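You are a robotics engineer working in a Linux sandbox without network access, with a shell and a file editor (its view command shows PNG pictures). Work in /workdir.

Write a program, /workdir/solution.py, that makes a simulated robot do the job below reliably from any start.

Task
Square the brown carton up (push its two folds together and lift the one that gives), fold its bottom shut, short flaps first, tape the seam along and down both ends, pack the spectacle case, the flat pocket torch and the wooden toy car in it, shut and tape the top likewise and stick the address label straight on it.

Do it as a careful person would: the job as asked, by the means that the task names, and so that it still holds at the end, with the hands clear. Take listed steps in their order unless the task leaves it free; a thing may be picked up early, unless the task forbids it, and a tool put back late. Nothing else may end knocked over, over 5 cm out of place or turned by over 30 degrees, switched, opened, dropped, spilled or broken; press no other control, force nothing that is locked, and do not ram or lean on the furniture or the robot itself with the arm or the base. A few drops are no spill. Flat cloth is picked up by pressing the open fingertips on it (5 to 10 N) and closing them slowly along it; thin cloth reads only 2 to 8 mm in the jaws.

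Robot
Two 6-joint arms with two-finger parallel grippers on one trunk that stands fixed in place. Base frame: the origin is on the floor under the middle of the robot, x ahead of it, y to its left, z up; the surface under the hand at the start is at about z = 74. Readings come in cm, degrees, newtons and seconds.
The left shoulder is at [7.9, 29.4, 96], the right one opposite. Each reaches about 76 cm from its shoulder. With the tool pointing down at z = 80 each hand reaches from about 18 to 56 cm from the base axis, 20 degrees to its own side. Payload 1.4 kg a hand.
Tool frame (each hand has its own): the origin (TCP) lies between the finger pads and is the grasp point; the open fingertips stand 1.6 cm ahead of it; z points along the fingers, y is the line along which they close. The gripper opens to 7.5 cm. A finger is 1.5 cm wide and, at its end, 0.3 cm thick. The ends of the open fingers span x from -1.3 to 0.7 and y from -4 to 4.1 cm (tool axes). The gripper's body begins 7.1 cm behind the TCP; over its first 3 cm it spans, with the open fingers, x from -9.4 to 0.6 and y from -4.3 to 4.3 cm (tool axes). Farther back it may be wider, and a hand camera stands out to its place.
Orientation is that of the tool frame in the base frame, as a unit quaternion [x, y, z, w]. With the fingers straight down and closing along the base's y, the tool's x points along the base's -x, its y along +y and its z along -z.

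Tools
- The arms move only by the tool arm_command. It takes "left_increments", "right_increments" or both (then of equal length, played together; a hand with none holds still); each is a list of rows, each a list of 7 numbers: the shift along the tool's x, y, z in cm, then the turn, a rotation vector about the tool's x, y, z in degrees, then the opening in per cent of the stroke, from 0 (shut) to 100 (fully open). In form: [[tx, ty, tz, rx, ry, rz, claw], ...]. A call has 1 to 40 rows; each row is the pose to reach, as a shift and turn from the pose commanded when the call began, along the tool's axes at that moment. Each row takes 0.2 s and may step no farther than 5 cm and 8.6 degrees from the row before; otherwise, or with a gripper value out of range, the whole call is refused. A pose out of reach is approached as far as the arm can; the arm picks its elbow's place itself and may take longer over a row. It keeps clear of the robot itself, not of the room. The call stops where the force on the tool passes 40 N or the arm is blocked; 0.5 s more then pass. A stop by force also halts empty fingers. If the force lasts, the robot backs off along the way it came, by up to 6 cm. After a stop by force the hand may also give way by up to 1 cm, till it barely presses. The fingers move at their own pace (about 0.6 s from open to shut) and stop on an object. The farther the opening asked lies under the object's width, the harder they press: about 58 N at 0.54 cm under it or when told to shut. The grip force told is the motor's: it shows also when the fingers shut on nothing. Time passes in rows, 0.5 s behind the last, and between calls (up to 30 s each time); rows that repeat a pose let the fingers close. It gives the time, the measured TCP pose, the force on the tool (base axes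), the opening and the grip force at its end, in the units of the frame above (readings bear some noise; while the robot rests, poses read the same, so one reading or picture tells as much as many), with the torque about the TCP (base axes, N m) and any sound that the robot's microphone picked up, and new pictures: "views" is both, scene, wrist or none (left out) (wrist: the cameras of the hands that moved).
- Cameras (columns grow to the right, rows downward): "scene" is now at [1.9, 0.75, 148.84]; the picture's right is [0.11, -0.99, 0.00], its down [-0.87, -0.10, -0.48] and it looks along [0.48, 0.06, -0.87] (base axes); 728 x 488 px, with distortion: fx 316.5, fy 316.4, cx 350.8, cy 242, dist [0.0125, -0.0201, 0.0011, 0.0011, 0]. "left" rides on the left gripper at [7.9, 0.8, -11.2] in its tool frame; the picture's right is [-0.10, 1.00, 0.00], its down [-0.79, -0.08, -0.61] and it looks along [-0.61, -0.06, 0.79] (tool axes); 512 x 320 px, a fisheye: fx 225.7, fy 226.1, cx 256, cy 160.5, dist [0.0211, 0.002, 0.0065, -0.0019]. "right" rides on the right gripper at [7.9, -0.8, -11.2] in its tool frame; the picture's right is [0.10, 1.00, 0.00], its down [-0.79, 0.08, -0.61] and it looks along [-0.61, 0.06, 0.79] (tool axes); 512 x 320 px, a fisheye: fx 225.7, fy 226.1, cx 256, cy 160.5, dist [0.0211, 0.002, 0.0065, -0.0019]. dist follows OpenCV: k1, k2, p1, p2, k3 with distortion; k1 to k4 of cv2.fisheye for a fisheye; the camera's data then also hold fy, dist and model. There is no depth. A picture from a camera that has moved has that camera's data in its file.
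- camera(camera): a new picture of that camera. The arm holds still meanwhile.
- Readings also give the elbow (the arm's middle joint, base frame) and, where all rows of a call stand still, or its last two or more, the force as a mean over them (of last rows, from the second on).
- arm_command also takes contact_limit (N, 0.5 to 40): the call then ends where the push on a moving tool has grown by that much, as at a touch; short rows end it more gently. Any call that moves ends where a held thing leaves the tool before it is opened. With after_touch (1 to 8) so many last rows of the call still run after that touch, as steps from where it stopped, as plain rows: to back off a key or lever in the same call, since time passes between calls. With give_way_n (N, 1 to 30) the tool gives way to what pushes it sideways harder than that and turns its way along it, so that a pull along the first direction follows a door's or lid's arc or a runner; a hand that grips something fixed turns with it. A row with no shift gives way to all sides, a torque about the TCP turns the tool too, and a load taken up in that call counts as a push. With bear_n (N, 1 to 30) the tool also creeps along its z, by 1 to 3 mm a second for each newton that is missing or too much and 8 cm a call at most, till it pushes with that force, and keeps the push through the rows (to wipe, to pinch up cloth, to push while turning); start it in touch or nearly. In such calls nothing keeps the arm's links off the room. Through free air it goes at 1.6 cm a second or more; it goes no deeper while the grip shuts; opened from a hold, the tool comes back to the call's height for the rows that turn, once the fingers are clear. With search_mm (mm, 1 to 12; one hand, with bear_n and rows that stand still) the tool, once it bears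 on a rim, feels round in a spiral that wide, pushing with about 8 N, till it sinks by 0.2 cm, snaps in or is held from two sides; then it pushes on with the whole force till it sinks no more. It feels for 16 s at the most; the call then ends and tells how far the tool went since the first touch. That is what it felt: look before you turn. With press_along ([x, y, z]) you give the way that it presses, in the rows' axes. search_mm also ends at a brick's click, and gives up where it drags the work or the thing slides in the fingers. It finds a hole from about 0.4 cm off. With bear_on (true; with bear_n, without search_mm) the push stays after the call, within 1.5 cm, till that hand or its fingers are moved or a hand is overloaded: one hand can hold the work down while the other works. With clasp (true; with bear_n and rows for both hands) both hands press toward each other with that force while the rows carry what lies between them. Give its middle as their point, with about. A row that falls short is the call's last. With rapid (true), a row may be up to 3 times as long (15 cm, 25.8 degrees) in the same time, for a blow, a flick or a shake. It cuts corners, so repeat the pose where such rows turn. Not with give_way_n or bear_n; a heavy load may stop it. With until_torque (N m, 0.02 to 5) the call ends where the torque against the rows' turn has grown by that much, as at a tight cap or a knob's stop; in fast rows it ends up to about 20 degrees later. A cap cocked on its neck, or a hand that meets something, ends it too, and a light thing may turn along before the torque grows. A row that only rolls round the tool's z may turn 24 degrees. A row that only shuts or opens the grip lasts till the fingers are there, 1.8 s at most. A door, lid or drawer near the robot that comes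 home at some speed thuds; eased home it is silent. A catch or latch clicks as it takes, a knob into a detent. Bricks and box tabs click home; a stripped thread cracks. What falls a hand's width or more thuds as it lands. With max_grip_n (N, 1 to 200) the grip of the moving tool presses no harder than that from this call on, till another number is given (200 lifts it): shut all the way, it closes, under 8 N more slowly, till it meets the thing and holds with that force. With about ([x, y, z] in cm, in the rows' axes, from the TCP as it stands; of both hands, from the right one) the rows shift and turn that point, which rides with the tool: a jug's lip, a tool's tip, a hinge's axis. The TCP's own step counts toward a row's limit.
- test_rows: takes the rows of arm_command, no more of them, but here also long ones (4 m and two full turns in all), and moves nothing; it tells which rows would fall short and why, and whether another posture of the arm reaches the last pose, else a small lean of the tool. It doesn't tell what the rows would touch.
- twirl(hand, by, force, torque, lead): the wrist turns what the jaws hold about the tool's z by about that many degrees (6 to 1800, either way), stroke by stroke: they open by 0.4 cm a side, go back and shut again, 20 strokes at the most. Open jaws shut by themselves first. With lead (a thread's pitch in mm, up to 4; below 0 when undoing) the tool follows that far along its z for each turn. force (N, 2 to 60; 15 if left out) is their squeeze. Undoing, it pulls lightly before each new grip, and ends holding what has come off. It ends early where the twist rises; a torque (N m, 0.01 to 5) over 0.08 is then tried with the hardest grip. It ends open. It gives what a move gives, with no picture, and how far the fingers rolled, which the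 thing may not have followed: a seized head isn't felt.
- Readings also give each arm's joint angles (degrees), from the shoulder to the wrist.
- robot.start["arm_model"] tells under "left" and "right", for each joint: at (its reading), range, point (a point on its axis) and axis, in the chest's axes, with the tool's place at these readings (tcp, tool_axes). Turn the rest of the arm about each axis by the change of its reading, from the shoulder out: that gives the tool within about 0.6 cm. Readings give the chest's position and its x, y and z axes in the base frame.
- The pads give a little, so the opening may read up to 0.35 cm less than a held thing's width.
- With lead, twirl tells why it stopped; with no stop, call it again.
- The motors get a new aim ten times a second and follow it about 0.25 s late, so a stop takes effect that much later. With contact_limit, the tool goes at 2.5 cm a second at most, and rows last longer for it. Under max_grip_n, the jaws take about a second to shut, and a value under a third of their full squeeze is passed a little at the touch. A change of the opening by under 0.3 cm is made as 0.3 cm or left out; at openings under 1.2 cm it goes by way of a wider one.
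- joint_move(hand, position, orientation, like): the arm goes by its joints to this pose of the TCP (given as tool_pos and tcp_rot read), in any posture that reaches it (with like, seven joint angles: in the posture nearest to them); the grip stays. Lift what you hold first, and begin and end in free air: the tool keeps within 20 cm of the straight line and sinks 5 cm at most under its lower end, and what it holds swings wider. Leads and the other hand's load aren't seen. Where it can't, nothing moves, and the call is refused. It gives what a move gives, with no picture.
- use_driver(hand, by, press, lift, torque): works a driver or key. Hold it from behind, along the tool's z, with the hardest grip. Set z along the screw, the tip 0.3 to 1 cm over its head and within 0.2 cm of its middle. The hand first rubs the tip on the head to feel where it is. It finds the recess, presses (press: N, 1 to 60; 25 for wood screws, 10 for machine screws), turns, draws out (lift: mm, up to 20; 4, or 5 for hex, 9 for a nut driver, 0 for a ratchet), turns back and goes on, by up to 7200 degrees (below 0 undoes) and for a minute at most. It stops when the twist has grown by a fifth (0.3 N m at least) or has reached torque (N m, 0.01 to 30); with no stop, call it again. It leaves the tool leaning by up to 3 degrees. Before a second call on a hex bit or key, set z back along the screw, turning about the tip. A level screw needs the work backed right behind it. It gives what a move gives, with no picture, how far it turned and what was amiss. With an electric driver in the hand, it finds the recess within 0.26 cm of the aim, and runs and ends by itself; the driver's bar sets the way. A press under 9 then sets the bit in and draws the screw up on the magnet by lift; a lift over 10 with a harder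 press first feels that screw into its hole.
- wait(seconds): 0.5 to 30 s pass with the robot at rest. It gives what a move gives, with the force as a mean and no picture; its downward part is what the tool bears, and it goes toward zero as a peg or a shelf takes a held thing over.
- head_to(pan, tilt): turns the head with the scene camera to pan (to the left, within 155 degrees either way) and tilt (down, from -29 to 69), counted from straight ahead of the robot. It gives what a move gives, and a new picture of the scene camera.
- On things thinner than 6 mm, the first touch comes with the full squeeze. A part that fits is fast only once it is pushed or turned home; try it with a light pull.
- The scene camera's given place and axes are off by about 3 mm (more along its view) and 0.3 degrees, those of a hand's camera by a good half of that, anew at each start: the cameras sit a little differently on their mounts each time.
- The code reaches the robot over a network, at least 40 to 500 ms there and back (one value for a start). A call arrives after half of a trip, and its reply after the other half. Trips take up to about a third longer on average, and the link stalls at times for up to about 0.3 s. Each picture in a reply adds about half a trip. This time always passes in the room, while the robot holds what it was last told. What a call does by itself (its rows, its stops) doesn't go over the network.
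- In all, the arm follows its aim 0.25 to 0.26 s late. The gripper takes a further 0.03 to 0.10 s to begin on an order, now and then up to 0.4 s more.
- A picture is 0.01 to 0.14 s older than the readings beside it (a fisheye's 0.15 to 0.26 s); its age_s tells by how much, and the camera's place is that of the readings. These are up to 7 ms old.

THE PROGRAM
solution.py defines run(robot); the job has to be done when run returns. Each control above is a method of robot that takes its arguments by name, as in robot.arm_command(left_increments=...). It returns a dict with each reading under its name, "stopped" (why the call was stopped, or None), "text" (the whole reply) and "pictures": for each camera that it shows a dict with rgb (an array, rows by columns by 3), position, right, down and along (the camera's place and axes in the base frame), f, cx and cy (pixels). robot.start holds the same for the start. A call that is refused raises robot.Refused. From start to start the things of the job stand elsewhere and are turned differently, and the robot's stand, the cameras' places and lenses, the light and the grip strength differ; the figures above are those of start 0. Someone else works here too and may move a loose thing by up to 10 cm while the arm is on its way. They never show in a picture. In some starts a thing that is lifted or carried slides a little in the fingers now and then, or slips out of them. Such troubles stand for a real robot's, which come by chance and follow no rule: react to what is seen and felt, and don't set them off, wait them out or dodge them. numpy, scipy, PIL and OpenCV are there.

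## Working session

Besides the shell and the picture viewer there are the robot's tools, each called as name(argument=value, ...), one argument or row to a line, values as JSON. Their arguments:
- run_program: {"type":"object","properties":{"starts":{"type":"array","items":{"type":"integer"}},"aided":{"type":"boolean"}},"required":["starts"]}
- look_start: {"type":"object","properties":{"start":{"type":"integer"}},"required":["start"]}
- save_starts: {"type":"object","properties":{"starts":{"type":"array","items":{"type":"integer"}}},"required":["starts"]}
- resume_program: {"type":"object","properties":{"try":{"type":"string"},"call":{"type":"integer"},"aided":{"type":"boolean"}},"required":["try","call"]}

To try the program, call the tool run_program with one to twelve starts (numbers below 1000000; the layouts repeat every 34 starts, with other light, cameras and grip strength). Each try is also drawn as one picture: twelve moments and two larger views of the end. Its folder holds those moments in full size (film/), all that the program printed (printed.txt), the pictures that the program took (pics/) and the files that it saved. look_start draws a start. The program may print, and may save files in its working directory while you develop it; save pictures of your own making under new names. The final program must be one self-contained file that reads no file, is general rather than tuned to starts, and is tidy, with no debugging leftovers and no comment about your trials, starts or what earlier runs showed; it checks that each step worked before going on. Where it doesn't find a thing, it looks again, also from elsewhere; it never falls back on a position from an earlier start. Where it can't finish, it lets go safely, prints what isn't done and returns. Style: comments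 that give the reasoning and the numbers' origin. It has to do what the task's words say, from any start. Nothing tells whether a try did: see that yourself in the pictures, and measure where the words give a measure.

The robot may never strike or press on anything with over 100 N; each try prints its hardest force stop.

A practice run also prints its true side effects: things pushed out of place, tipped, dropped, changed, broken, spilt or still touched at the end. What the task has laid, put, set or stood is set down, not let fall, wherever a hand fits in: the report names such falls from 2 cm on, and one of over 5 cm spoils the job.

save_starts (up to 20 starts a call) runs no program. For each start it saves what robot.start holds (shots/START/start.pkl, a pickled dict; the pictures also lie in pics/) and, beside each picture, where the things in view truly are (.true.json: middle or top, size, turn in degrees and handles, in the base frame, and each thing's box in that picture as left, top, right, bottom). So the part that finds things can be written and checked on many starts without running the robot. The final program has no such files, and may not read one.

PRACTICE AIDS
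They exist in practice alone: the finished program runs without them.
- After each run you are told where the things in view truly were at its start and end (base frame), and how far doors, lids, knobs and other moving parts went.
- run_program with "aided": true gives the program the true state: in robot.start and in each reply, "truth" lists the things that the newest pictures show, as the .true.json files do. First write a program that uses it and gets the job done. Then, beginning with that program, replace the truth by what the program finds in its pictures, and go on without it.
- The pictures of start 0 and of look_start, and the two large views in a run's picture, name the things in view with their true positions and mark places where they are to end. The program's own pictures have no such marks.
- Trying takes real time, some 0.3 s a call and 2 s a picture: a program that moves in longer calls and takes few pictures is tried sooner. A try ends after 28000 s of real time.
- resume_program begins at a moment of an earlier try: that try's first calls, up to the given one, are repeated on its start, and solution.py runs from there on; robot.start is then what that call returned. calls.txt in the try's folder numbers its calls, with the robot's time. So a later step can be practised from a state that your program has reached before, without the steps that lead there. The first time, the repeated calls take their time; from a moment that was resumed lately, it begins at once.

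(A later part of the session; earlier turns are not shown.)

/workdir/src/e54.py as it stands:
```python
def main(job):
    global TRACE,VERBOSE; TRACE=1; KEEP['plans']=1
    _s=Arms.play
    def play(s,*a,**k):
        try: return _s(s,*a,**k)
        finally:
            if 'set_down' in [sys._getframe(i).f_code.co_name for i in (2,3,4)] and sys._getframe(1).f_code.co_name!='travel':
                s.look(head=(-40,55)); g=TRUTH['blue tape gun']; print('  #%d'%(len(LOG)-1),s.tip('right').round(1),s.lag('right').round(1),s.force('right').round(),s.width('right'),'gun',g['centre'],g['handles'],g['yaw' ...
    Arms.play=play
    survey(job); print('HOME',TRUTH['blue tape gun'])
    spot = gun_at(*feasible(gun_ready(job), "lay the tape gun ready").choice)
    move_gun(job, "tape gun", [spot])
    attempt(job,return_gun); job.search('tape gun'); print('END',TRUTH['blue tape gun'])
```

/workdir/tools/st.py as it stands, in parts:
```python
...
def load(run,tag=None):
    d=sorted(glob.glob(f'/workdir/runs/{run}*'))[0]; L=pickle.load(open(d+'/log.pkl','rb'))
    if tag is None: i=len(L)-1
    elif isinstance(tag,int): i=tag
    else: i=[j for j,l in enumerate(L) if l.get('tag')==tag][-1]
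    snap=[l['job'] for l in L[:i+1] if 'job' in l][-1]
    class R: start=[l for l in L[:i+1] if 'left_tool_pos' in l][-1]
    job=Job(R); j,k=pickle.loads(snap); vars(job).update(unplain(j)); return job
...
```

run_program(
  starts=[244,246,248,23,25,32,22,18],
  aided=true,
)

```text
start 244: the program ran to its end; ended at 13 s after 5 calls; force stops 0; side effects: none; picture: runs/095_start244/film.png
truly, at the start (base frame, cm): brown carton middle [36.3, -18.0, 74.2], turned -95.0 degrees; spectacle case middle [40.3, 21.2, 75.7], turned 163.0 degrees; brown carton inside top [31.8, -17.6, 82.3], turned -95.0 degrees; flat pocket torch middle [40.4, 8.8, 75.5], turned -33.0 degrees; wooden toy car middle [28.7, 5.3, 75.9], turned 79.0 degrees; address label middle [58.6, -5.7, 81.5], turned -94.0 degrees; brown carton back wall middle [34.9, -34.0, 75.1], turned to 178.0 degrees (shut 90.0, open 0.0); brown carton left wall middle [36.5, -15.0, 74.8], turned to 2.0 degrees (shut 90.0, open 0.0); brown carton back bottom flap middle [25.8, -33.2, 75.1], turned to 0.0 degrees (shut 90.0, open 0.0); brown carton front bottom flap middle [27.2, -17.3, 74.2], turned to 0.0 degrees (shut 90.0, open 0.0); brown carton left bottom flap middle [27.8, -14.3, 74.8], turned to 0.0 degrees (shut 90.0, open 0.0); brown carton back top flap middle [44.0, -34.7, 75.1], turned to 0.0 degrees (shut 90.0, open 0.0); brown carton front top flap middle [45.4, -18.8, 74.2], turned to 0.0 degrees (shut 90.0, open 0.0); brown carton left top flap middle [45.2, -15.8, 74.8], turned to 0.0 degrees (shut 90.0, open 0.0); label feeder middle [61.2, -5.9, 77.7], turned -94.0 degrees
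truly, at the end (base frame, cm): brown carton middle [36.3, -18.0, 74.2], turned -95.0 degrees; spectacle case middle [40.3, 21.2, 75.7], turned 163.0 degrees; brown carton inside top [31.8, -17.6, 82.3], turned -95.0 degrees; flat pocket torch middle [40.4, 8.8, 75.5], turned -33.0 degrees; wooden toy car middle [28.7, 5.3, 75.9], turned 79.0 degrees; address label middle [58.6, -5.7, 81.5], turned -94.0 degrees; brown carton back bottom flap middle [25.8, -33.2, 75.1], turned to 0.0 degrees (shut 90.0, open 0.0)
truly, parts that move: brown carton back wall turns from 90 (shut) to 0 (open) degrees: 178 at the start, 178 to 178 on the way, 178 at the end; brown carton left wall turns from 90 (shut) to 0 (open) degrees: 2 at the start, 2 to 2 on the way, 2 at the end; brown carton back bottom flap turns from 90 (shut) to 0 (open) degrees: 0 at the start, 0 to 0 on the way, 0 at the end; brown carton front bottom flap turns from 90 (shut) to 0 (open) degrees: 0 at the start, 0 to 0 on the way, 0 at the end; brown carton left bottom flap turns from 90 (shut) to 0 (open) degrees: 0 at the start, 0 to 0 on the way, 0 at the end; brown carton back top flap turns from 90 (shut) to 0 (open) degrees: 0 at the start, 0 to 0 on the way, 0 at the end; brown carton front top flap turns from 90 (shut) to 0 (open) degrees: 0 at the start, 0 to 0 on the way, 0 at the end; brown carton left top flap turns from 90 (shut) to 0 (open) degrees: 0 at the start, 0 to 0 on the way, 0 at the end

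start 246: the program ran to its end; ended at 12 s after 5 calls; force stops 0; side effects: none; picture: runs/095_start246/film.png
truly, at the start (base frame, cm): spectacle case middle [45.7, 24.6, 75.7], turned 23.0 degrees; brown carton inside top [47.5, -17.0, 82.3], turned -90.0 degrees; flat pocket torch middle [55.4, -1.6, 75.5], turned -163.0 degrees; wooden toy car middle [50.3, 13.2, 75.9], turned -11.0 degrees; address label middle [71.5, 8.0, 81.5], turned -90.0 degrees; brown carton front bottom flap middle [42.9, -17.0, 74.2], turned to 0.0 degrees (shut 90.0, open 0.0); brown carton left bottom flap middle [43.3, -14.0, 74.8], turned to 0.0 degrees (shut 90.0, open 0.0); brown carton back bottom flap middle [42.9, -33.0, 75.1], turned to 0.0 degrees (shut 90.0, open 0.0); brown carton left wall middle [52.0, -14.0, 74.8], turned to 2.0 degrees (shut 90.0, open 0.0); brown carton back wall middle [52.0, -33.0, 75.1], turned to 178.0 degrees (shut 90.0, open 0.0); brown carton left top flap middle [60.7, -14.0, 74.8], turned to 0.0 degrees (shut 90.0, open 0.0); brown carton front top flap middle [61.1, -17.0, 74.2], turned to 0.0 degrees (shut 90.0, open 0.0); brown carton back top flap middle [61.1, -33.0, 75.1], turned to 0.0 degrees (shut 90.0, open 0.0)
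truly, at the end (base frame, cm): brown carton middle [52.0, -17.0, 74.2], turned -90.0 degrees; spectacle case middle [45.7, 24.6, 75.7], turned 23.0 degrees; brown carton inside top [47.5, -17.0, 82.3], turned -90.0 degrees; flat pocket torch middle [55.4, -1.6, 75.5], turned -163.0 degrees; wooden toy car middle [50.3, 13.2, 75.9], turned -11.0 degrees; address label middle [71.5, 8.0, 81.5], turned -90.0 degrees
truly, parts that move: brown carton front bottom flap turns from 90 (shut) to 0 (open) degrees: 0 at the start, 0 to 0 on the way, 0 at the end; brown carton left bottom flap turns from 90 (shut) to 0 (open) degrees: 0 at the start, 0 to 0 on the way, 0 at the end; brown carton back bottom flap turns from 90 (shut) to 0 (open) degrees: 0 at the start, 0 to 0 on the way, 0 at the end; brown carton left wall turns from 90 (shut) to 0 (open) degrees: 2 at the start, 2 to 2 on the way, 2 at the end; brown carton back wall turns from 90 (shut) to 0 (open) degrees: 178 at the start, 178 to 178 on the way, 178 at the end; brown carton left top flap turns from 90 (shut) to 0 (open) degrees: 0 at the start, 0 to 0 on the way, 0 at the end; brown carton front top flap turns from 90 (shut) to 0 (open) degrees: 0 at the start, 0 to 0 on the way, 0 at the end; brown carton back top flap turns from 90 (shut) to 0 (open) degrees: 0 at the start, 0 to 0 on the way, 0 at the end

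start 248: the program ran to its end; ended at 11 s after 5 calls; force stops 0; side effects: none; picture: runs/095_start248/film.png
truly, at the start (base frame, cm): brown carton middle [53.4, -19.8, 74.2], turned -112.0 degrees; spectacle case middle [47.1, 32.6, 75.7], turned -164.0 degrees; brown carton inside top [49.3, -18.1, 82.3], turned -112.0 degrees; flat pocket torch middle [56.1, 17.9, 75.5], turned -25.0 degrees; wooden toy car middle [51.4, 0.7, 75.9], turned 16.0 degrees; address label middle [68.8, 14.8, 81.5], turned -84.0 degrees; brown carton front bottom flap middle [44.9, -16.4, 74.2], turned to 0.0 degrees (shut 90.0, open 0.0); brown carton back bottom flap middle [38.9, -31.2, 75.1], turned to 0.0 degrees (shut 90.0, open 0.0); brown carton left bottom flap middle [46.4, -13.7, 74.8], turned to 0.0 degrees (shut 90.0, open 0.0); brown carton right bottom flap middle [38.1, -34.1, 74.5], turned to -0.0 degrees (shut 90.0, open 0.0); brown carton back wall middle [47.4, -34.6, 75.1], turned to 178.0 degrees (shut 90.0, open 0.0); brown carton left wall middle [54.5, -17.0, 74.8], turned to 2.0 degrees (shut 90.0, open 0.0); brown carton left top flap middle [62.6, -20.3, 74.8], turned to 0.0 degrees (shut 90.0, open 0.0); brown carton back top flap middle [55.8, -38.1, 75.1], turned to 0.0 degrees (shut 90.0, open 0.0)
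truly, at the end (base frame, cm): brown carton middle [53.4, -19.8, 74.2], turned -112.0 degrees; spectacle case middle [47.1, 32.6, 75.7], turned -164.0 degrees; brown carton inside top [49.3, -18.1, 82.3], turned -112.0 degrees; flat pocket torch middle [56.1, 17.9, 75.5], turned -25.0 degrees; wooden toy car middle [51.4, 0.7, 75.9], turned 16.0 degrees; brown carton right bottom flap middle [38.1, -34.1, 74.5], turned to -0.0 degrees (shut 90.0, open 0.0)
truly, parts that move: brown carton front bottom flap turns from 90 (shut) to 0 (open) degrees: 0 at the start, 0 to 0 on the way, 0 at the end; brown carton back bottom flap turns from 90 (shut) to 0 (open) degrees: 0 at the start, 0 to 0 on the way, 0 at the end; brown carton left bottom flap turns from 90 (shut) to 0 (open) degrees: 0 at the start, 0 to 0 on the way, 0 at the end; brown carton right bottom flap turns from 90 (shut) to 0 (open) degrees: -0 at the start, -0 to -0 on the way, -0 at the end; brown carton back wall turns from 90 (shut) to 0 (open) degrees: 178 at the start, 178 to 178 on the way, 178 at the end; brown carton left wall turns from 90 (shut) to 0 (open) degrees: 2 at the start, 2 to 2 on the way, 2 at the end; brown carton left top flap turns from 90 (shut) to 0 (open) degrees: 0 at the start, 0 to 0 on the way, 0 at the end; brown carton back top flap turns from 90 (shut) to 0 (open) degrees: 0 at the start, 0 to 0 on the way, 0 at the end

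start 23: the program ran to its end; ended at 11 s after 5 calls; force stops 0; side effects: none; picture: runs/095_start23/film.png
truly, at the start (base frame, cm): brown carton middle [39.7, -27.8, 74.2], turned -85.0 degrees; spectacle case middle [59.0, 21.7, 75.7], turned -54.0 degrees; brown carton inside top [35.2, -28.2, 82.3], turned -85.0 degrees; flat pocket torch middle [46.6, -4.3, 75.5], turned 73.0 degrees; wooden toy car middle [50.8, 8.7, 75.9], turned -3.0 degrees; address label middle [63.7, -2.4, 81.5], turned -104.0 degrees; brown carton left bottom flap middle [30.7, -25.6, 74.8], turned to 0.0 degrees (shut 90.0, open 0.0); brown carton front bottom flap middle [30.6, -28.6, 74.2], turned to 0.0 degrees (shut 90.0, open 0.0); brown carton left wall middle [39.4, -24.8, 74.8], turned to 2.0 degrees (shut 90.0, open 0.0); brown carton left top flap middle [48.1, -24.1, 74.8], turned to 0.0 degrees (shut 90.0, open 0.0); brown carton front top flap middle [48.8, -27.1, 74.2], turned to 0.0 degrees (shut 90.0, open 0.0); brown carton back bottom flap middle [31.9, -44.5, 75.1], turned to 0.0 degrees (shut 90.0, open 0.0); brown carton back wall middle [41.0, -43.8, 75.1], turned to 178.0 degrees (shut 90.0, open 0.0); brown carton back top flap middle [50.1, -43.0, 75.1], turned to 0.0 degrees (shut 90.0, open 0.0)
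truly, at the end (base frame, cm): brown carton middle [39.7, -27.8, 74.2], turned -85.0 degrees; spectacle case middle [59.0, 21.7, 75.7], turned -54.0 degrees; brown carton inside top [35.2, -28.2, 82.3], turned -85.0 degrees; flat pocket torch middle [46.6, -4.3, 75.5], turned 73.0 degrees; wooden toy car middle [50.8, 8.7, 75.9], turned -3.0 degrees; address label middle [63.7, -2.4, 81.5], turned -104.0 degrees; brown carton back bottom flap middle [31.9, -44.5, 75.1], turned to 0.0 degrees (shut 90.0, open 0.0); brown carton right bottom flap middle [32.6, -47.5, 74.5], turned to -0.0 degrees (shut 90.0, open 0.0)
truly, parts that move: brown carton left bottom flap turns from 90 (shut) to 0 (open) degrees: 0 at the start, 0 to 0 on the way, 0 at the end; brown carton front bottom flap turns from 90 (shut) to 0 (open) degrees: 0 at the start, 0 to 0 on the way, 0 at the end; brown carton left wall turns from 90 (shut) to 0 (open) degrees: 2 at the start, 2 to 2 on the way, 2 at the end; brown carton left top flap turns from 90 (shut) to 0 (open) degrees: 0 at the start, 0 to 0 on the way, 0 at the end; brown carton front top flap turns from 90 (shut) to 0 (open) degrees: 0 at the start, 0 to 0 on the way, 0 at the end; brown carton back bottom flap turns from 90 (shut) to 0 (open) degrees: 0 at the start, 0 to 0 on the way, 0 at the end; brown carton back wall turns from 90 (shut) to 0 (open) degrees: 178 at the start, 178 to 178 on the way, 178 at the end; brown carton back top flap turns from 90 (shut) to 0 (open) degrees: 0 at the start, 0 to 0 on the way, 0 at the end

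start 25: the program ran to its end; ended at 12 s after 5 calls; force stops 0; side effects: none; picture: runs/095_start25/film.png
truly, at the start (base frame, cm): brown carton middle [31.8, -29.7, 74.2], turned -73.0 degrees; spectacle case middle [37.9, 12.5, 75.7], turned -37.0 degrees; brown carton inside top [27.6, -30.9, 82.3], turned -73.0 degrees; flat pocket torch middle [44.1, -4.4, 75.5], turned 131.0 degrees; wooden toy car middle [31.7, -7.2, 75.9], turned -13.0 degrees; address label middle [58.1, 4.1, 81.5], turned -108.0 degrees; brown carton left wall middle [31.0, -26.8, 74.8], turned to 2.0 degrees (shut 90.0, open 0.0); brown carton left top flap middle [39.4, -24.3, 74.8], turned to 0.0 degrees (shut 90.0, open 0.0); brown carton left bottom flap middle [22.6, -29.3, 74.8], turned to 0.0 degrees (shut 90.0, open 0.0); brown carton front top flap middle [40.6, -27.1, 74.2], turned to 0.0 degrees (shut 90.0, open 0.0); brown carton front bottom flap middle [23.1, -32.3, 74.2], turned to 0.0 degrees (shut 90.0, open 0.0); brown carton back wall middle [36.4, -45.0, 75.1], turned to 178.0 degrees (shut 90.0, open 0.0); brown carton back top flap middle [45.1, -42.4, 75.1], turned to 0.0 degrees (shut 90.0, open 0.0); brown carton back bottom flap middle [27.6, -47.6, 75.1], turned to 0.0 degrees (shut 90.0, open 0.0); carton leaflet middle [68.3, -37.3, 87.3], turned -107.0 degrees
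truly, at the end (base frame, cm): brown carton middle [31.8, -29.7, 74.2], turned -73.0 degrees; spectacle case middle [37.9, 12.5, 75.7], turned -37.0 degrees; brown carton inside top [27.6, -30.9, 82.3], turned -73.0 degrees; flat pocket torch middle [44.1, -4.4, 75.5], turned 131.0 degrees; wooden toy car middle [31.7, -7.2, 75.9], turned -13.0 degrees; address label middle [58.1, 4.1, 81.5], turned -108.0 degrees; brown carton back bottom flap middle [27.6, -47.6, 75.1], turned to 0.0 degrees (shut 90.0, open 0.0); brown carton front bottom flap middle [23.1, -32.3, 74.2], turned to 0.0 degrees (shut 90.0, open 0.0); brown carton left bottom flap middle [22.6, -29.3, 74.8], turned to 0.0 degrees (shut 90.0, open 0.0); brown carton back wall middle [36.4, -45.0, 75.1], turned to 178.0 degrees (shut 90.0, open 0.0); brown carton left wall middle [31.0, -26.8, 74.8], turned to 2.0 degrees (shut 90.0, open 0.0)
truly, parts that move: brown carton left wall turns from 90 (shut) to 0 (open) degrees: 2 at the start, 2 to 2 on the way, 2 at the end; brown carton left top flap turns from 90 (shut) to 0 (open) degrees: 0 at the start, 0 to 0 on the way, 0 at the end; brown carton left bottom flap turns from 90 (shut) to 0 (open) degrees: 0 at the start, 0 to 0 on the way, 0 at the end; brown carton front top flap turns from 90 (shut) to 0 (open) degrees: 0 at the start, 0 to 0 on the way, 0 at the end; brown carton front bottom flap turns from 90 (shut) to 0 (open) degrees: 0 at the start, 0 to 0 on the way, 0 at the end; brown carton back wall turns from 90 (shut) to 0 (open) degrees: 178 at the start, 178 to 178 on the way, 178 at the end; brown carton back top flap turns from 90 (shut) to 0 (open) degrees: 0 at the start, 0 to 0 on the way, 0 at the end; brown carton back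 bottom flap turns from 90 (shut) to 0 (open) degrees: 0 at the start, 0 to 0 on the way, 0 at the end

start 32: the program ran to its end; ended at 11 s after 5 calls; force stops 0; side effects: none; picture: runs/095_start32/film.png
truly, at the start (base frame, cm): brown carton middle [51.9, -22.8, 74.2], turned -88.0 degrees; spectacle case middle [47.7, 3.1, 75.7], turned -125.0 degrees; brown carton inside top [47.4, -23.0, 82.3], turned -88.0 degrees; flat pocket torch middle [71.0, -21.0, 75.5], turned 137.0 degrees; wooden toy car middle [36.2, -2.2, 75.9], turned 99.0 degrees; address label middle [75.4, 1.1, 81.5], turned -80.0 degrees; brown carton left bottom flap middle [43.0, -20.2, 74.8], turned to 0.0 degrees (shut 90.0, open 0.0); brown carton front bottom flap middle [42.8, -23.2, 74.2], turned to 0.0 degrees (shut 90.0, open 0.0); brown carton back bottom flap middle [43.5, -39.2, 75.1], turned to 0.0 degrees (shut 90.0, open 0.0); brown carton left wall middle [51.8, -19.8, 74.8], turned to 2.0 degrees (shut 90.0, open 0.0); brown carton back wall middle [52.6, -38.8, 75.1], turned to 178.0 degrees (shut 90.0, open 0.0); brown carton left top flap middle [60.5, -19.5, 74.8], turned to 0.0 degrees (shut 90.0, open 0.0); brown carton front top flap middle [61.0, -22.4, 74.2], turned to 0.0 degrees (shut 90.0, open 0.0); brown carton back top flap middle [61.7, -38.4, 75.1], turned to 0.0 degrees (shut 90.0, open 0.0)
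truly, at the end (base frame, cm): brown carton middle [51.9, -22.8, 74.2], turned -88.0 degrees; spectacle case middle [47.7, 3.1, 75.7], turned -125.0 degrees; brown carton inside top [47.4, -23.0, 82.3], turned -88.0 degrees; flat pocket torch middle [71.0, -21.0, 75.5], turned 137.0 degrees; wooden toy car middle [36.2, -2.2, 75.9], turned 99.0 degrees; address label middle [75.4, 1.1, 81.5], turned -80.0 degrees
truly, parts that move: brown carton left bottom flap turns from 90 (shut) to 0 (open) degrees: 0 at the start, 0 to 0 on the way, 0 at the end; brown carton front bottom flap turns from 90 (shut) to 0 (open) degrees: 0 at the start, 0 to 0 on the way, 0 at the end; brown carton back bottom flap turns from 90 (shut) to 0 (open) degrees: 0 at the start, 0 to 0 on the way, 0 at the end; brown carton left wall turns from 90 (shut) to 0 (open) degrees: 2 at the start, 2 to 2 on the way, 2 at the end; brown carton back wall turns from 90 (shut) to 0 (open) degrees: 178 at the start, 178 to 178 on the way, 178 at the end; brown carton left top flap turns from 90 (shut) to 0 (open) degrees: 0 at the start, 0 to 0 on the way, 0 at the end; brown carton front top flap turns from 90 (shut) to 0 (open) degrees: 0 at the start, 0 to 0 on the way, 0 at the end; brown carton back top flap turns from 90 (shut) to 0 (open) degrees: 0 at the start, 0 to 0 on the way, 0 at the end

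start 22: the program ran to its end; ended at 14 s after 5 calls; force stops 0; side effects: none; picture: runs/095_start22/film.png
truly, at the start (base frame, cm): brown carton middle [35.2, -26.7, 74.2], turned -87.0 degrees; spectacle case middle [49.2, 10.9, 75.7], turned 88.0 degrees; brown carton inside top [30.7, -27.0, 82.3], turned -87.0 degrees; flat pocket torch middle [44.0, -3.9, 75.5], turned -33.0 degrees; wooden toy car middle [30.1, 5.4, 75.9], turned 115.0 degrees; address label middle [60.7, -11.5, 81.5], turned -64.0 degrees; brown carton left bottom flap middle [26.3, -24.2, 74.8], turned to 0.0 degrees (shut 90.0, open 0.0); brown carton front bottom flap middle [26.1, -27.3, 74.2], turned to 0.0 degrees (shut 90.0, open 0.0); brown carton left wall middle [35.0, -23.7, 74.8], turned to 2.0 degrees (shut 90.0, open 0.0); brown carton left top flap middle [43.7, -23.2, 74.8], turned to 0.0 degrees (shut 90.0, open 0.0); brown carton back bottom flap middle [27.0, -43.2, 75.1], turned to 0.0 degrees (shut 90.0, open 0.0); brown carton front top flap middle [44.3, -26.2, 74.2], turned to 0.0 degrees (shut 90.0, open 0.0); brown carton back wall middle [36.1, -42.7, 75.1], turned to 178.0 degrees (shut 90.0, open 0.0); brown carton back top flap middle [45.2, -42.1, 75.1], turned to 0.0 degrees (shut 90.0, open 0.0); label feeder middle [63.0, -10.3, 77.7], turned -64.0 degrees
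truly, at the end (base frame, cm): brown carton middle [35.2, -26.7, 74.2], turned -87.0 degrees; spectacle case middle [49.2, 10.9, 75.7], turned 88.0 degrees; flat pocket torch middle [44.0, -3.9, 75.5], turned -33.0 degrees; wooden toy car middle [30.1, 5.4, 75.9], turned 115.0 degrees; address label middle [60.7, -11.5, 81.5], turned -64.0 degrees; brown carton back bottom flap middle [27.0, -43.2, 75.1], turned to 0.0 degrees (shut 90.0, open 0.0); brown carton back wall middle [36.1, -42.7, 75.1], turned to 178.0 degrees (shut 90.0, open 0.0); brown carton front bottom flap middle [26.1, -27.3, 74.2], turned to 0.0 degrees (shut 90.0, open 0.0); brown carton left bottom flap middle [26.3, -24.2, 74.8], turned to 0.0 degrees (shut 90.0, open 0.0)
truly, parts that move: brown carton left bottom flap turns from 90 (shut) to 0 (open) degrees: 0 at the start, 0 to 0 on the way, 0 at the end; brown carton front bottom flap turns from 90 (shut) to 0 (open) degrees: 0 at the start, 0 to 0 on the way, 0 at the end; brown carton left wall turns from 90 (shut) to 0 (open) degrees: 2 at the start, 2 to 2 on the way, 2 at the end; brown carton left top flap turns from 90 (shut) to 0 (open) degrees: 0 at the start, 0 to 0 on the way, 0 at the end; brown carton back bottom flap turns from 90 (shut) to 0 (open) degrees: 0 at the start, 0 to 0 on the way, 0 at the end; brown carton front top flap turns from 90 (shut) to 0 (open) degrees: 0 at the start, 0 to 0 on the way, 0 at the end; brown carton back wall turns from 90 (shut) to 0 (open) degrees: 178 at the start, 178 to 178 on the way, 178 at the end; brown carton back top flap turns from 90 (shut) to 0 (open) degrees: 0 at the start, 0 to 0 on the way, 0 at the end

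start 18: the program ran to its end; ended at 13 s after 5 calls; force stops 0; side effects: none; picture: runs/095_start18/film.png
truly, at the start (base frame, cm): spectacle case middle [55.4, 18.2, 75.7], turned 170.0 degrees; brown carton inside top [47.5, -17.6, 82.3], turned -79.0 degrees; flat pocket torch middle [50.6, 5.7, 75.5], turned 97.0 degrees; wooden toy car middle [38.0, 15.9, 75.9], turned 63.0 degrees; address label middle [73.9, 8.9, 81.5], turned -121.0 degrees; brown carton left bottom flap middle [42.7, -15.5, 74.8], turned to 0.0 degrees (shut 90.0, open 0.0); brown carton front bottom flap middle [42.9, -18.5, 74.2], turned to 0.0 degrees (shut 90.0, open 0.0); brown carton left wall middle [51.3, -13.8, 74.8], turned to 2.0 degrees (shut 90.0, open 0.0); brown carton back bottom flap middle [45.8, -34.2, 75.1], turned to 0.0 degrees (shut 90.0, open 0.0); brown carton left top flap middle [59.9, -12.2, 74.8], turned to 0.0 degrees (shut 90.0, open 0.0); brown carton back wall middle [54.8, -32.5, 75.1], turned to 178.0 degrees (shut 90.0, open 0.0); brown carton back top flap middle [63.8, -30.8, 75.1], turned to 0.0 degrees (shut 90.0, open 0.0)
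truly, at the end (base frame, cm): spectacle case middle [55.4, 18.2, 75.7], turned 170.0 degrees; brown carton inside top [47.5, -17.6, 82.3], turned -79.0 degrees; flat pocket torch middle [50.6, 5.7, 75.5], turned 97.0 degrees; wooden toy car middle [38.0, 15.9, 75.9], turned 63.0 degrees; address label middle [73.9, 8.9, 81.5], turned -121.0 degrees
truly, parts that move: brown carton left bottom flap turns from 90 (shut) to 0 (open) degrees: 0 at the start, 0 to 0 on the way, 0 at the end; brown carton front bottom flap turns from 90 (shut) to 0 (open) degrees: 0 at the start, 0 to 0 on the way, 0 at the end; brown carton left wall turns from 90 (shut) to 0 (open) degrees: 2 at the start, 2 to 2 on the way, 2 at the end; brown carton back bottom flap turns from 90 (shut) to 0 (open) degrees: 0 at the start, 0 to 0 on the way, 0 at the end; brown carton left top flap turns from 90 (shut) to 0 (open) degrees: 0 at the start, 0 to 0 on the way, 0 at the end; brown carton back wall turns from 90 (shut) to 0 (open) degrees: 178 at the start, 178 to 178 on the way, 178 at the end; brown carton back top flap turns from 90 (shut) to 0 (open) degrees: 0 at the start, 0 to 0 on the way, 0 at the end
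```

```bash
cd /workdir; tail -8 runs/095_start244/printed.txt | cut -c1-200
```

```text
   TRUTH  [36.3, -18.0, 74.2] -95.0 0 walls - - - bot - - - 0 top - - - -
== survey #4 t8 cpu1
FAILED KeyError('blue tape gun') []
                                                                                                                                                                                                        
```

```bash
cd /workdir; grep -n "TRUTH" src/dbg.py | head; ./py - <<'E'
import pickle
L=pickle.load(open('/workdir/runs/095_start244/log.pkl','rb'))
for e in L: print([t['name'] for t in e.get('truth') or [] if 'carton' not in t['name']])
L=pickle.load(open('/workdir/runs/094_start244/log.pkl','rb'))
print([(i,t) for i,e in enumerate(L) for t in e.get('truth') or [] if 'gun' in t['name']][:2])
E
```

```text
4:VERBOSE=False; DRY=False; TRUTH={}; LOG=[]; KEEP={}; RESUME=None; JOB=[]
20:        for k in [k for k,v in TRUTH.items() if 'now' in v]: del TRUTH[k]
21:    for t in r.get('truth') or []: TRUTH[t['name'].replace('brown carton ','')]=t
29:    s=JOB[0]; LOG[-1]['job']=snapshot(s); LOG[-1]['known']=dict(TRUTH); LOG[-1]['tag']=tag
49:        R=pickle.loads(zlib.decompress(base64.b64decode(RESUME))); TRUTH.update(R['truth'])
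51:    LOG[-1].update(job=snapshot(s),known=dict(TRUTH))
79:    t=TRUTH; c=t.get('brown carton',{})
81:    if c: print('   TRUTH',tag,c.get('centre'),c.get('yaw'),c.get('tilt'),'walls',*[g(k+' wall') for k in('left','back','right')],'bot',*[g(k+' bottom flap') for k in('left','right','front','back')],'top',*[g(k+' top flap') for k in('left','right','front','back')])
86:    K=_see(s,guess,*a,**k); c=TRUTH.get('brown carton')
89:        e=min([K.side(i)[0]+.17*K.side(i)[2]-c['centre'] for i in(1,3)],key=np.linalg.norm); w=[TRUTH[n]['now'] for n in('left wall','right wall') if n in TRUTH]
['spectacle case', 'flat pocket torch', 'wooden toy car', 'address label', 'label feeder']
['spectacle case', 'flat pocket torch', 'wooden toy car', 'address label', 'label feeder']
['spectacle case', 'flat pocket torch', 'wooden toy car', 'address label']
['spectacle case', 'flat pocket torch', 'wooden toy car', 'address label']
['spectacle case', 'flat pocket torch', 'wooden toy car', 'address label']
['spectacle case', 'flat pocket torch', 'wooden toy car', 'address label']
[(5, {'name': 'blue tape gun', 'centre': [46.8, -71.1, 76.9], 'size': [30.7, 12.5, 5.8], 'yaw': 21.0, 'tilt': 0, 'foot_top_z': [74.0, 79.8], 'handles': [[38.7, -76.2, 76.9]]}), (6, {'name': 'blue tape gun', 'centre': [46.8, -71.1, 76.9], 'size': [30.7, 12.5, 5.8], 'yaw': 21.0, 'tilt': 0, 'foot_top_z': [74.0, 79.8], 'handles': [[38.7, -76.2, 76.9]]})]
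```

```bash
cd /workdir; sed -i "s/survey(job); print('HOME',TRUTH\['blue tape gun'\])/survey(job); job.look(head=(-40,55)); print('HOME',TRUTH.get('blue tape gun'))/; s/job.search('tape gun'); print('END',TRUTH\['blue tape gun'\])/job.look(head=(-40,55)); print('END',TRUTH.get('blue tape gun'))/; s/g=TRUTH\['blue tape gun'\]; print/g=TRUTH.get('blue tape gun',{}); print/; s/g\['centre'\],g\['handles'\],g\['yaw'\]/g.get('centre'),g.get('handles'),g.get('yaw')/" src/e54.py; cat src/e54.py; ./build e54; sed -n 1,200p tools/dry.py | head -70
```

```text
def main(job):
    global TRACE,VERBOSE; TRACE=1; KEEP['plans']=1
    _s=Arms.play
    def play(s,*a,**k):
        try: return _s(s,*a,**k)
        finally:
            if 'set_down' in [sys._getframe(i).f_code.co_name for i in (2,3,4)] and sys._getframe(1).f_code.co_name!='travel':
                s.look(head=(-40,55)); g=TRUTH.get('blue tape gun',{}); print('  #%d'%(len(LOG)-1),s.tip('right').round(1),s.lag('right').round(1),s.force('right').round(),s.width('right'),'gun',g.get('centre'),g.get('handles'),g.get('yaw'),g.get('tilt'))
    Arms.play=play
    survey(job); job.look(head=(-40,55)); print('HOME',TRUTH.get('blue tape gun'))
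    spot = gun_at(*feasible(gun_ready(job), "lay the tape gun ready").choice)
    move_gun(job, "tape gun", [spot])
    attempt(job,return_gun); job.look(head=(-40,55)); print('END',TRUTH.get('blue tape gun'))
# offline run of solution.py with a perfect robot and perception: ./py tools/dry.py [-v] layouts...
import sys,pickle,glob,os,copy,time,io,contextlib,numpy as np
from scipy.spatial.transform import Rotation as Rot
F=pickle.load(open('/workdir/view/found.pkl','rb')); src=open('/workdir/solution.py').read()
st0=pickle.load(open(glob.glob('/workdir/runs/040_start0/log.pkl')[0],'rb'))[0]
NAMES={'carton':'brown carton','tape gun':'blue tape gun','leaflet':'carton leaflet','label':'address label'}
def one(n):
    g={}; exec(src,g); g['DRY']=True; g['VERBOSE']='-vv' in sys.argv
    class R:
        class Refused(Exception): pass
        def __init__(s): s.s={k:v for k,v in st0.items() if k not in('pictures','truth')}; s.s['text']=''; s.s['stopped']=None; s.start=dict(s.s); s.calls=0; s.shut={}
        def arm_command(s,**k):
            job=g['JOB'][0]; s.calls+=1
            for h in('left','right'):
                rows=k.get(h+'_increments')
                if rows:
                    r=rows[-1]; T=job.aim[h]@g['pose'](r[:3],g['from_rotvec'](r[3:6])); m=len(rows); last=np.eye(4)
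                    for row in rows:
                        M=g['pose'](row[:3],g['from_rotvec'](row[3:6])); d,a=g['gap'](last,M); last=M; assert d<=5 and a<=8.6,(d,a)
                    s.s[h+'_tool_pos']=list(T[:3,3]); s.s[h+'_tcp_rot']=list(Rot.from_matrix(T[:3,:3]).as_quat())
                    f=sys._getframe(); w=0.0
                    while f:
                        if f.f_code.co_name=='take': w=sum(f.f_locals['widths'])/2
                        if f.f_code.co_name=='take_label': w=.03
                        if f.f_code.co_name=='grasp_flap': w=.3
                        f=f.f_back
                    s.s[h+'_grip_width']=r[6]*.075 if r[6] else (s.s[h+'_grip_width'] if s.shut.get(h) else w); s.shut[h]=not r[6]
            s.s['t']+=m*.2+.8; return dict(s.s)
        def __getattr__(s,n): return lambda **k:dict(s.s)
    J=g['Job']; slid=[]; _sl=g['slide_carton']
    g['slide_carton']=lambda job,goal:(_sl(job,goal),slid.append(goal))
    def look(s,*a,**k): s.outline=F[n]['outline']; s.robot.calls+=1
    def find(s,name,sight):
        if name not in s.places: s.put(name,slid[-1] if name=='carton' and slid else F[n][NAMES.get(name,name)])
        return True
    def see_carton(s,guess,*a,**k):
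        if k.get('shear')==23:
            if not opened: return None
            guess=g['on_its_side'](s.places['carton'],46)
        s.put_carton(guess); return guess
    opened=[]; _oc=g['open_carton']; g['open_carton']=lambda job,goal,*a:(opened.append((job.places['carton'],goal)),_oc(job,goal,*a))
    J.look,J.find,J.see_carton=look,find,see_carton
    if 'dry_patch' in g: g['dry_patch']()
    r=R(); out=io.StringIO(); t=time.time()
    with contextlib.redirect_stdout(out): g['run'](r)
    lines=out.getvalue().split('\n')
    if not any(a.startswith('-v') for a in sys.argv):
        lim=float(os.environ.get('LIM',0.3))
        lines=[l for l in lines if l.startswith(('FAILED','  !!')) or l.startswith('  plan') and float(l.split()[1])<lim]
    b=g['JOB'][0].bench
    return f"{n}: t{r.s['t']:.0f} calls {r.calls} cpu {time.time()-t:.0f} bench {b[0,3]:.0f} {b[1,3]:.0f} {g['bearing'](b[:3,0]):.0f} moves {out.getvalue().count('== moved')}"+''.join(f" slid {T[0,3]:.0f} {T[1,3]:.0f} {g['bearing'](T[:3,0]):.0f}" for T in slid)+''.join(' open %d %d %d'%(A[0,3],A[1,3],g['bearing'](A[:3,0]))+(' -> %d %d %d'%(B[0,3],B[1,3],g['bearing'](B[:3,0])) if g['differ'](A,B,.1,1) else '') for A,B in opened)+''.join('\n   '+l.strip()[:170] for l in lines if l.strip())
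os.chdir('/tmp')
ns=[int(a) for a in sys.argv[1:] if a[0]!='-'] or range(34)
from multiprocessing import Pool
import re,collections
agg=collections.OrderedDict(); heads=[]
with Pool(2) as p:
    for n,o in zip(ns,p.imap(one,ns)):
        if any(a.startswith('-v') for a in sys.argv): print(o,flush=True); continue
        L=o.split('\n'); heads.append(re.sub(r' calls \d+| bench| t\d+','',L[0]))
        for l in L[1:]:
            l=l.strip()
            if l.startswith('plan'): w=l.split(); key=' '.join(w[2:]).split(' (')[0]+' '+' '.join(re.findall(r'[lr] [a-zA-Z0-9/ =-]+@\d+',l.split(')')[-1])); key=re.sub(r'=-?\d+','',key); v=w[1]
            elif l.startswith('!!'): w=l.split(); key='margin '+w[3]+' '+w[-1]; v=w[4]
            else: key=l.split(" ['")[0][:90]+' '+l.split(" ['")[-1][-50:]; v=''
            agg.setdefault(key,[]).append(f'{n}:{v}' if v else str(n))
if '-h' in sys.argv: print(' | '.join(heads))
for k,v in agg.items(): print(k,'=>',' '.join(v[:8]),f'(+{len(v)-8})' if len(v)>8 else '')
```

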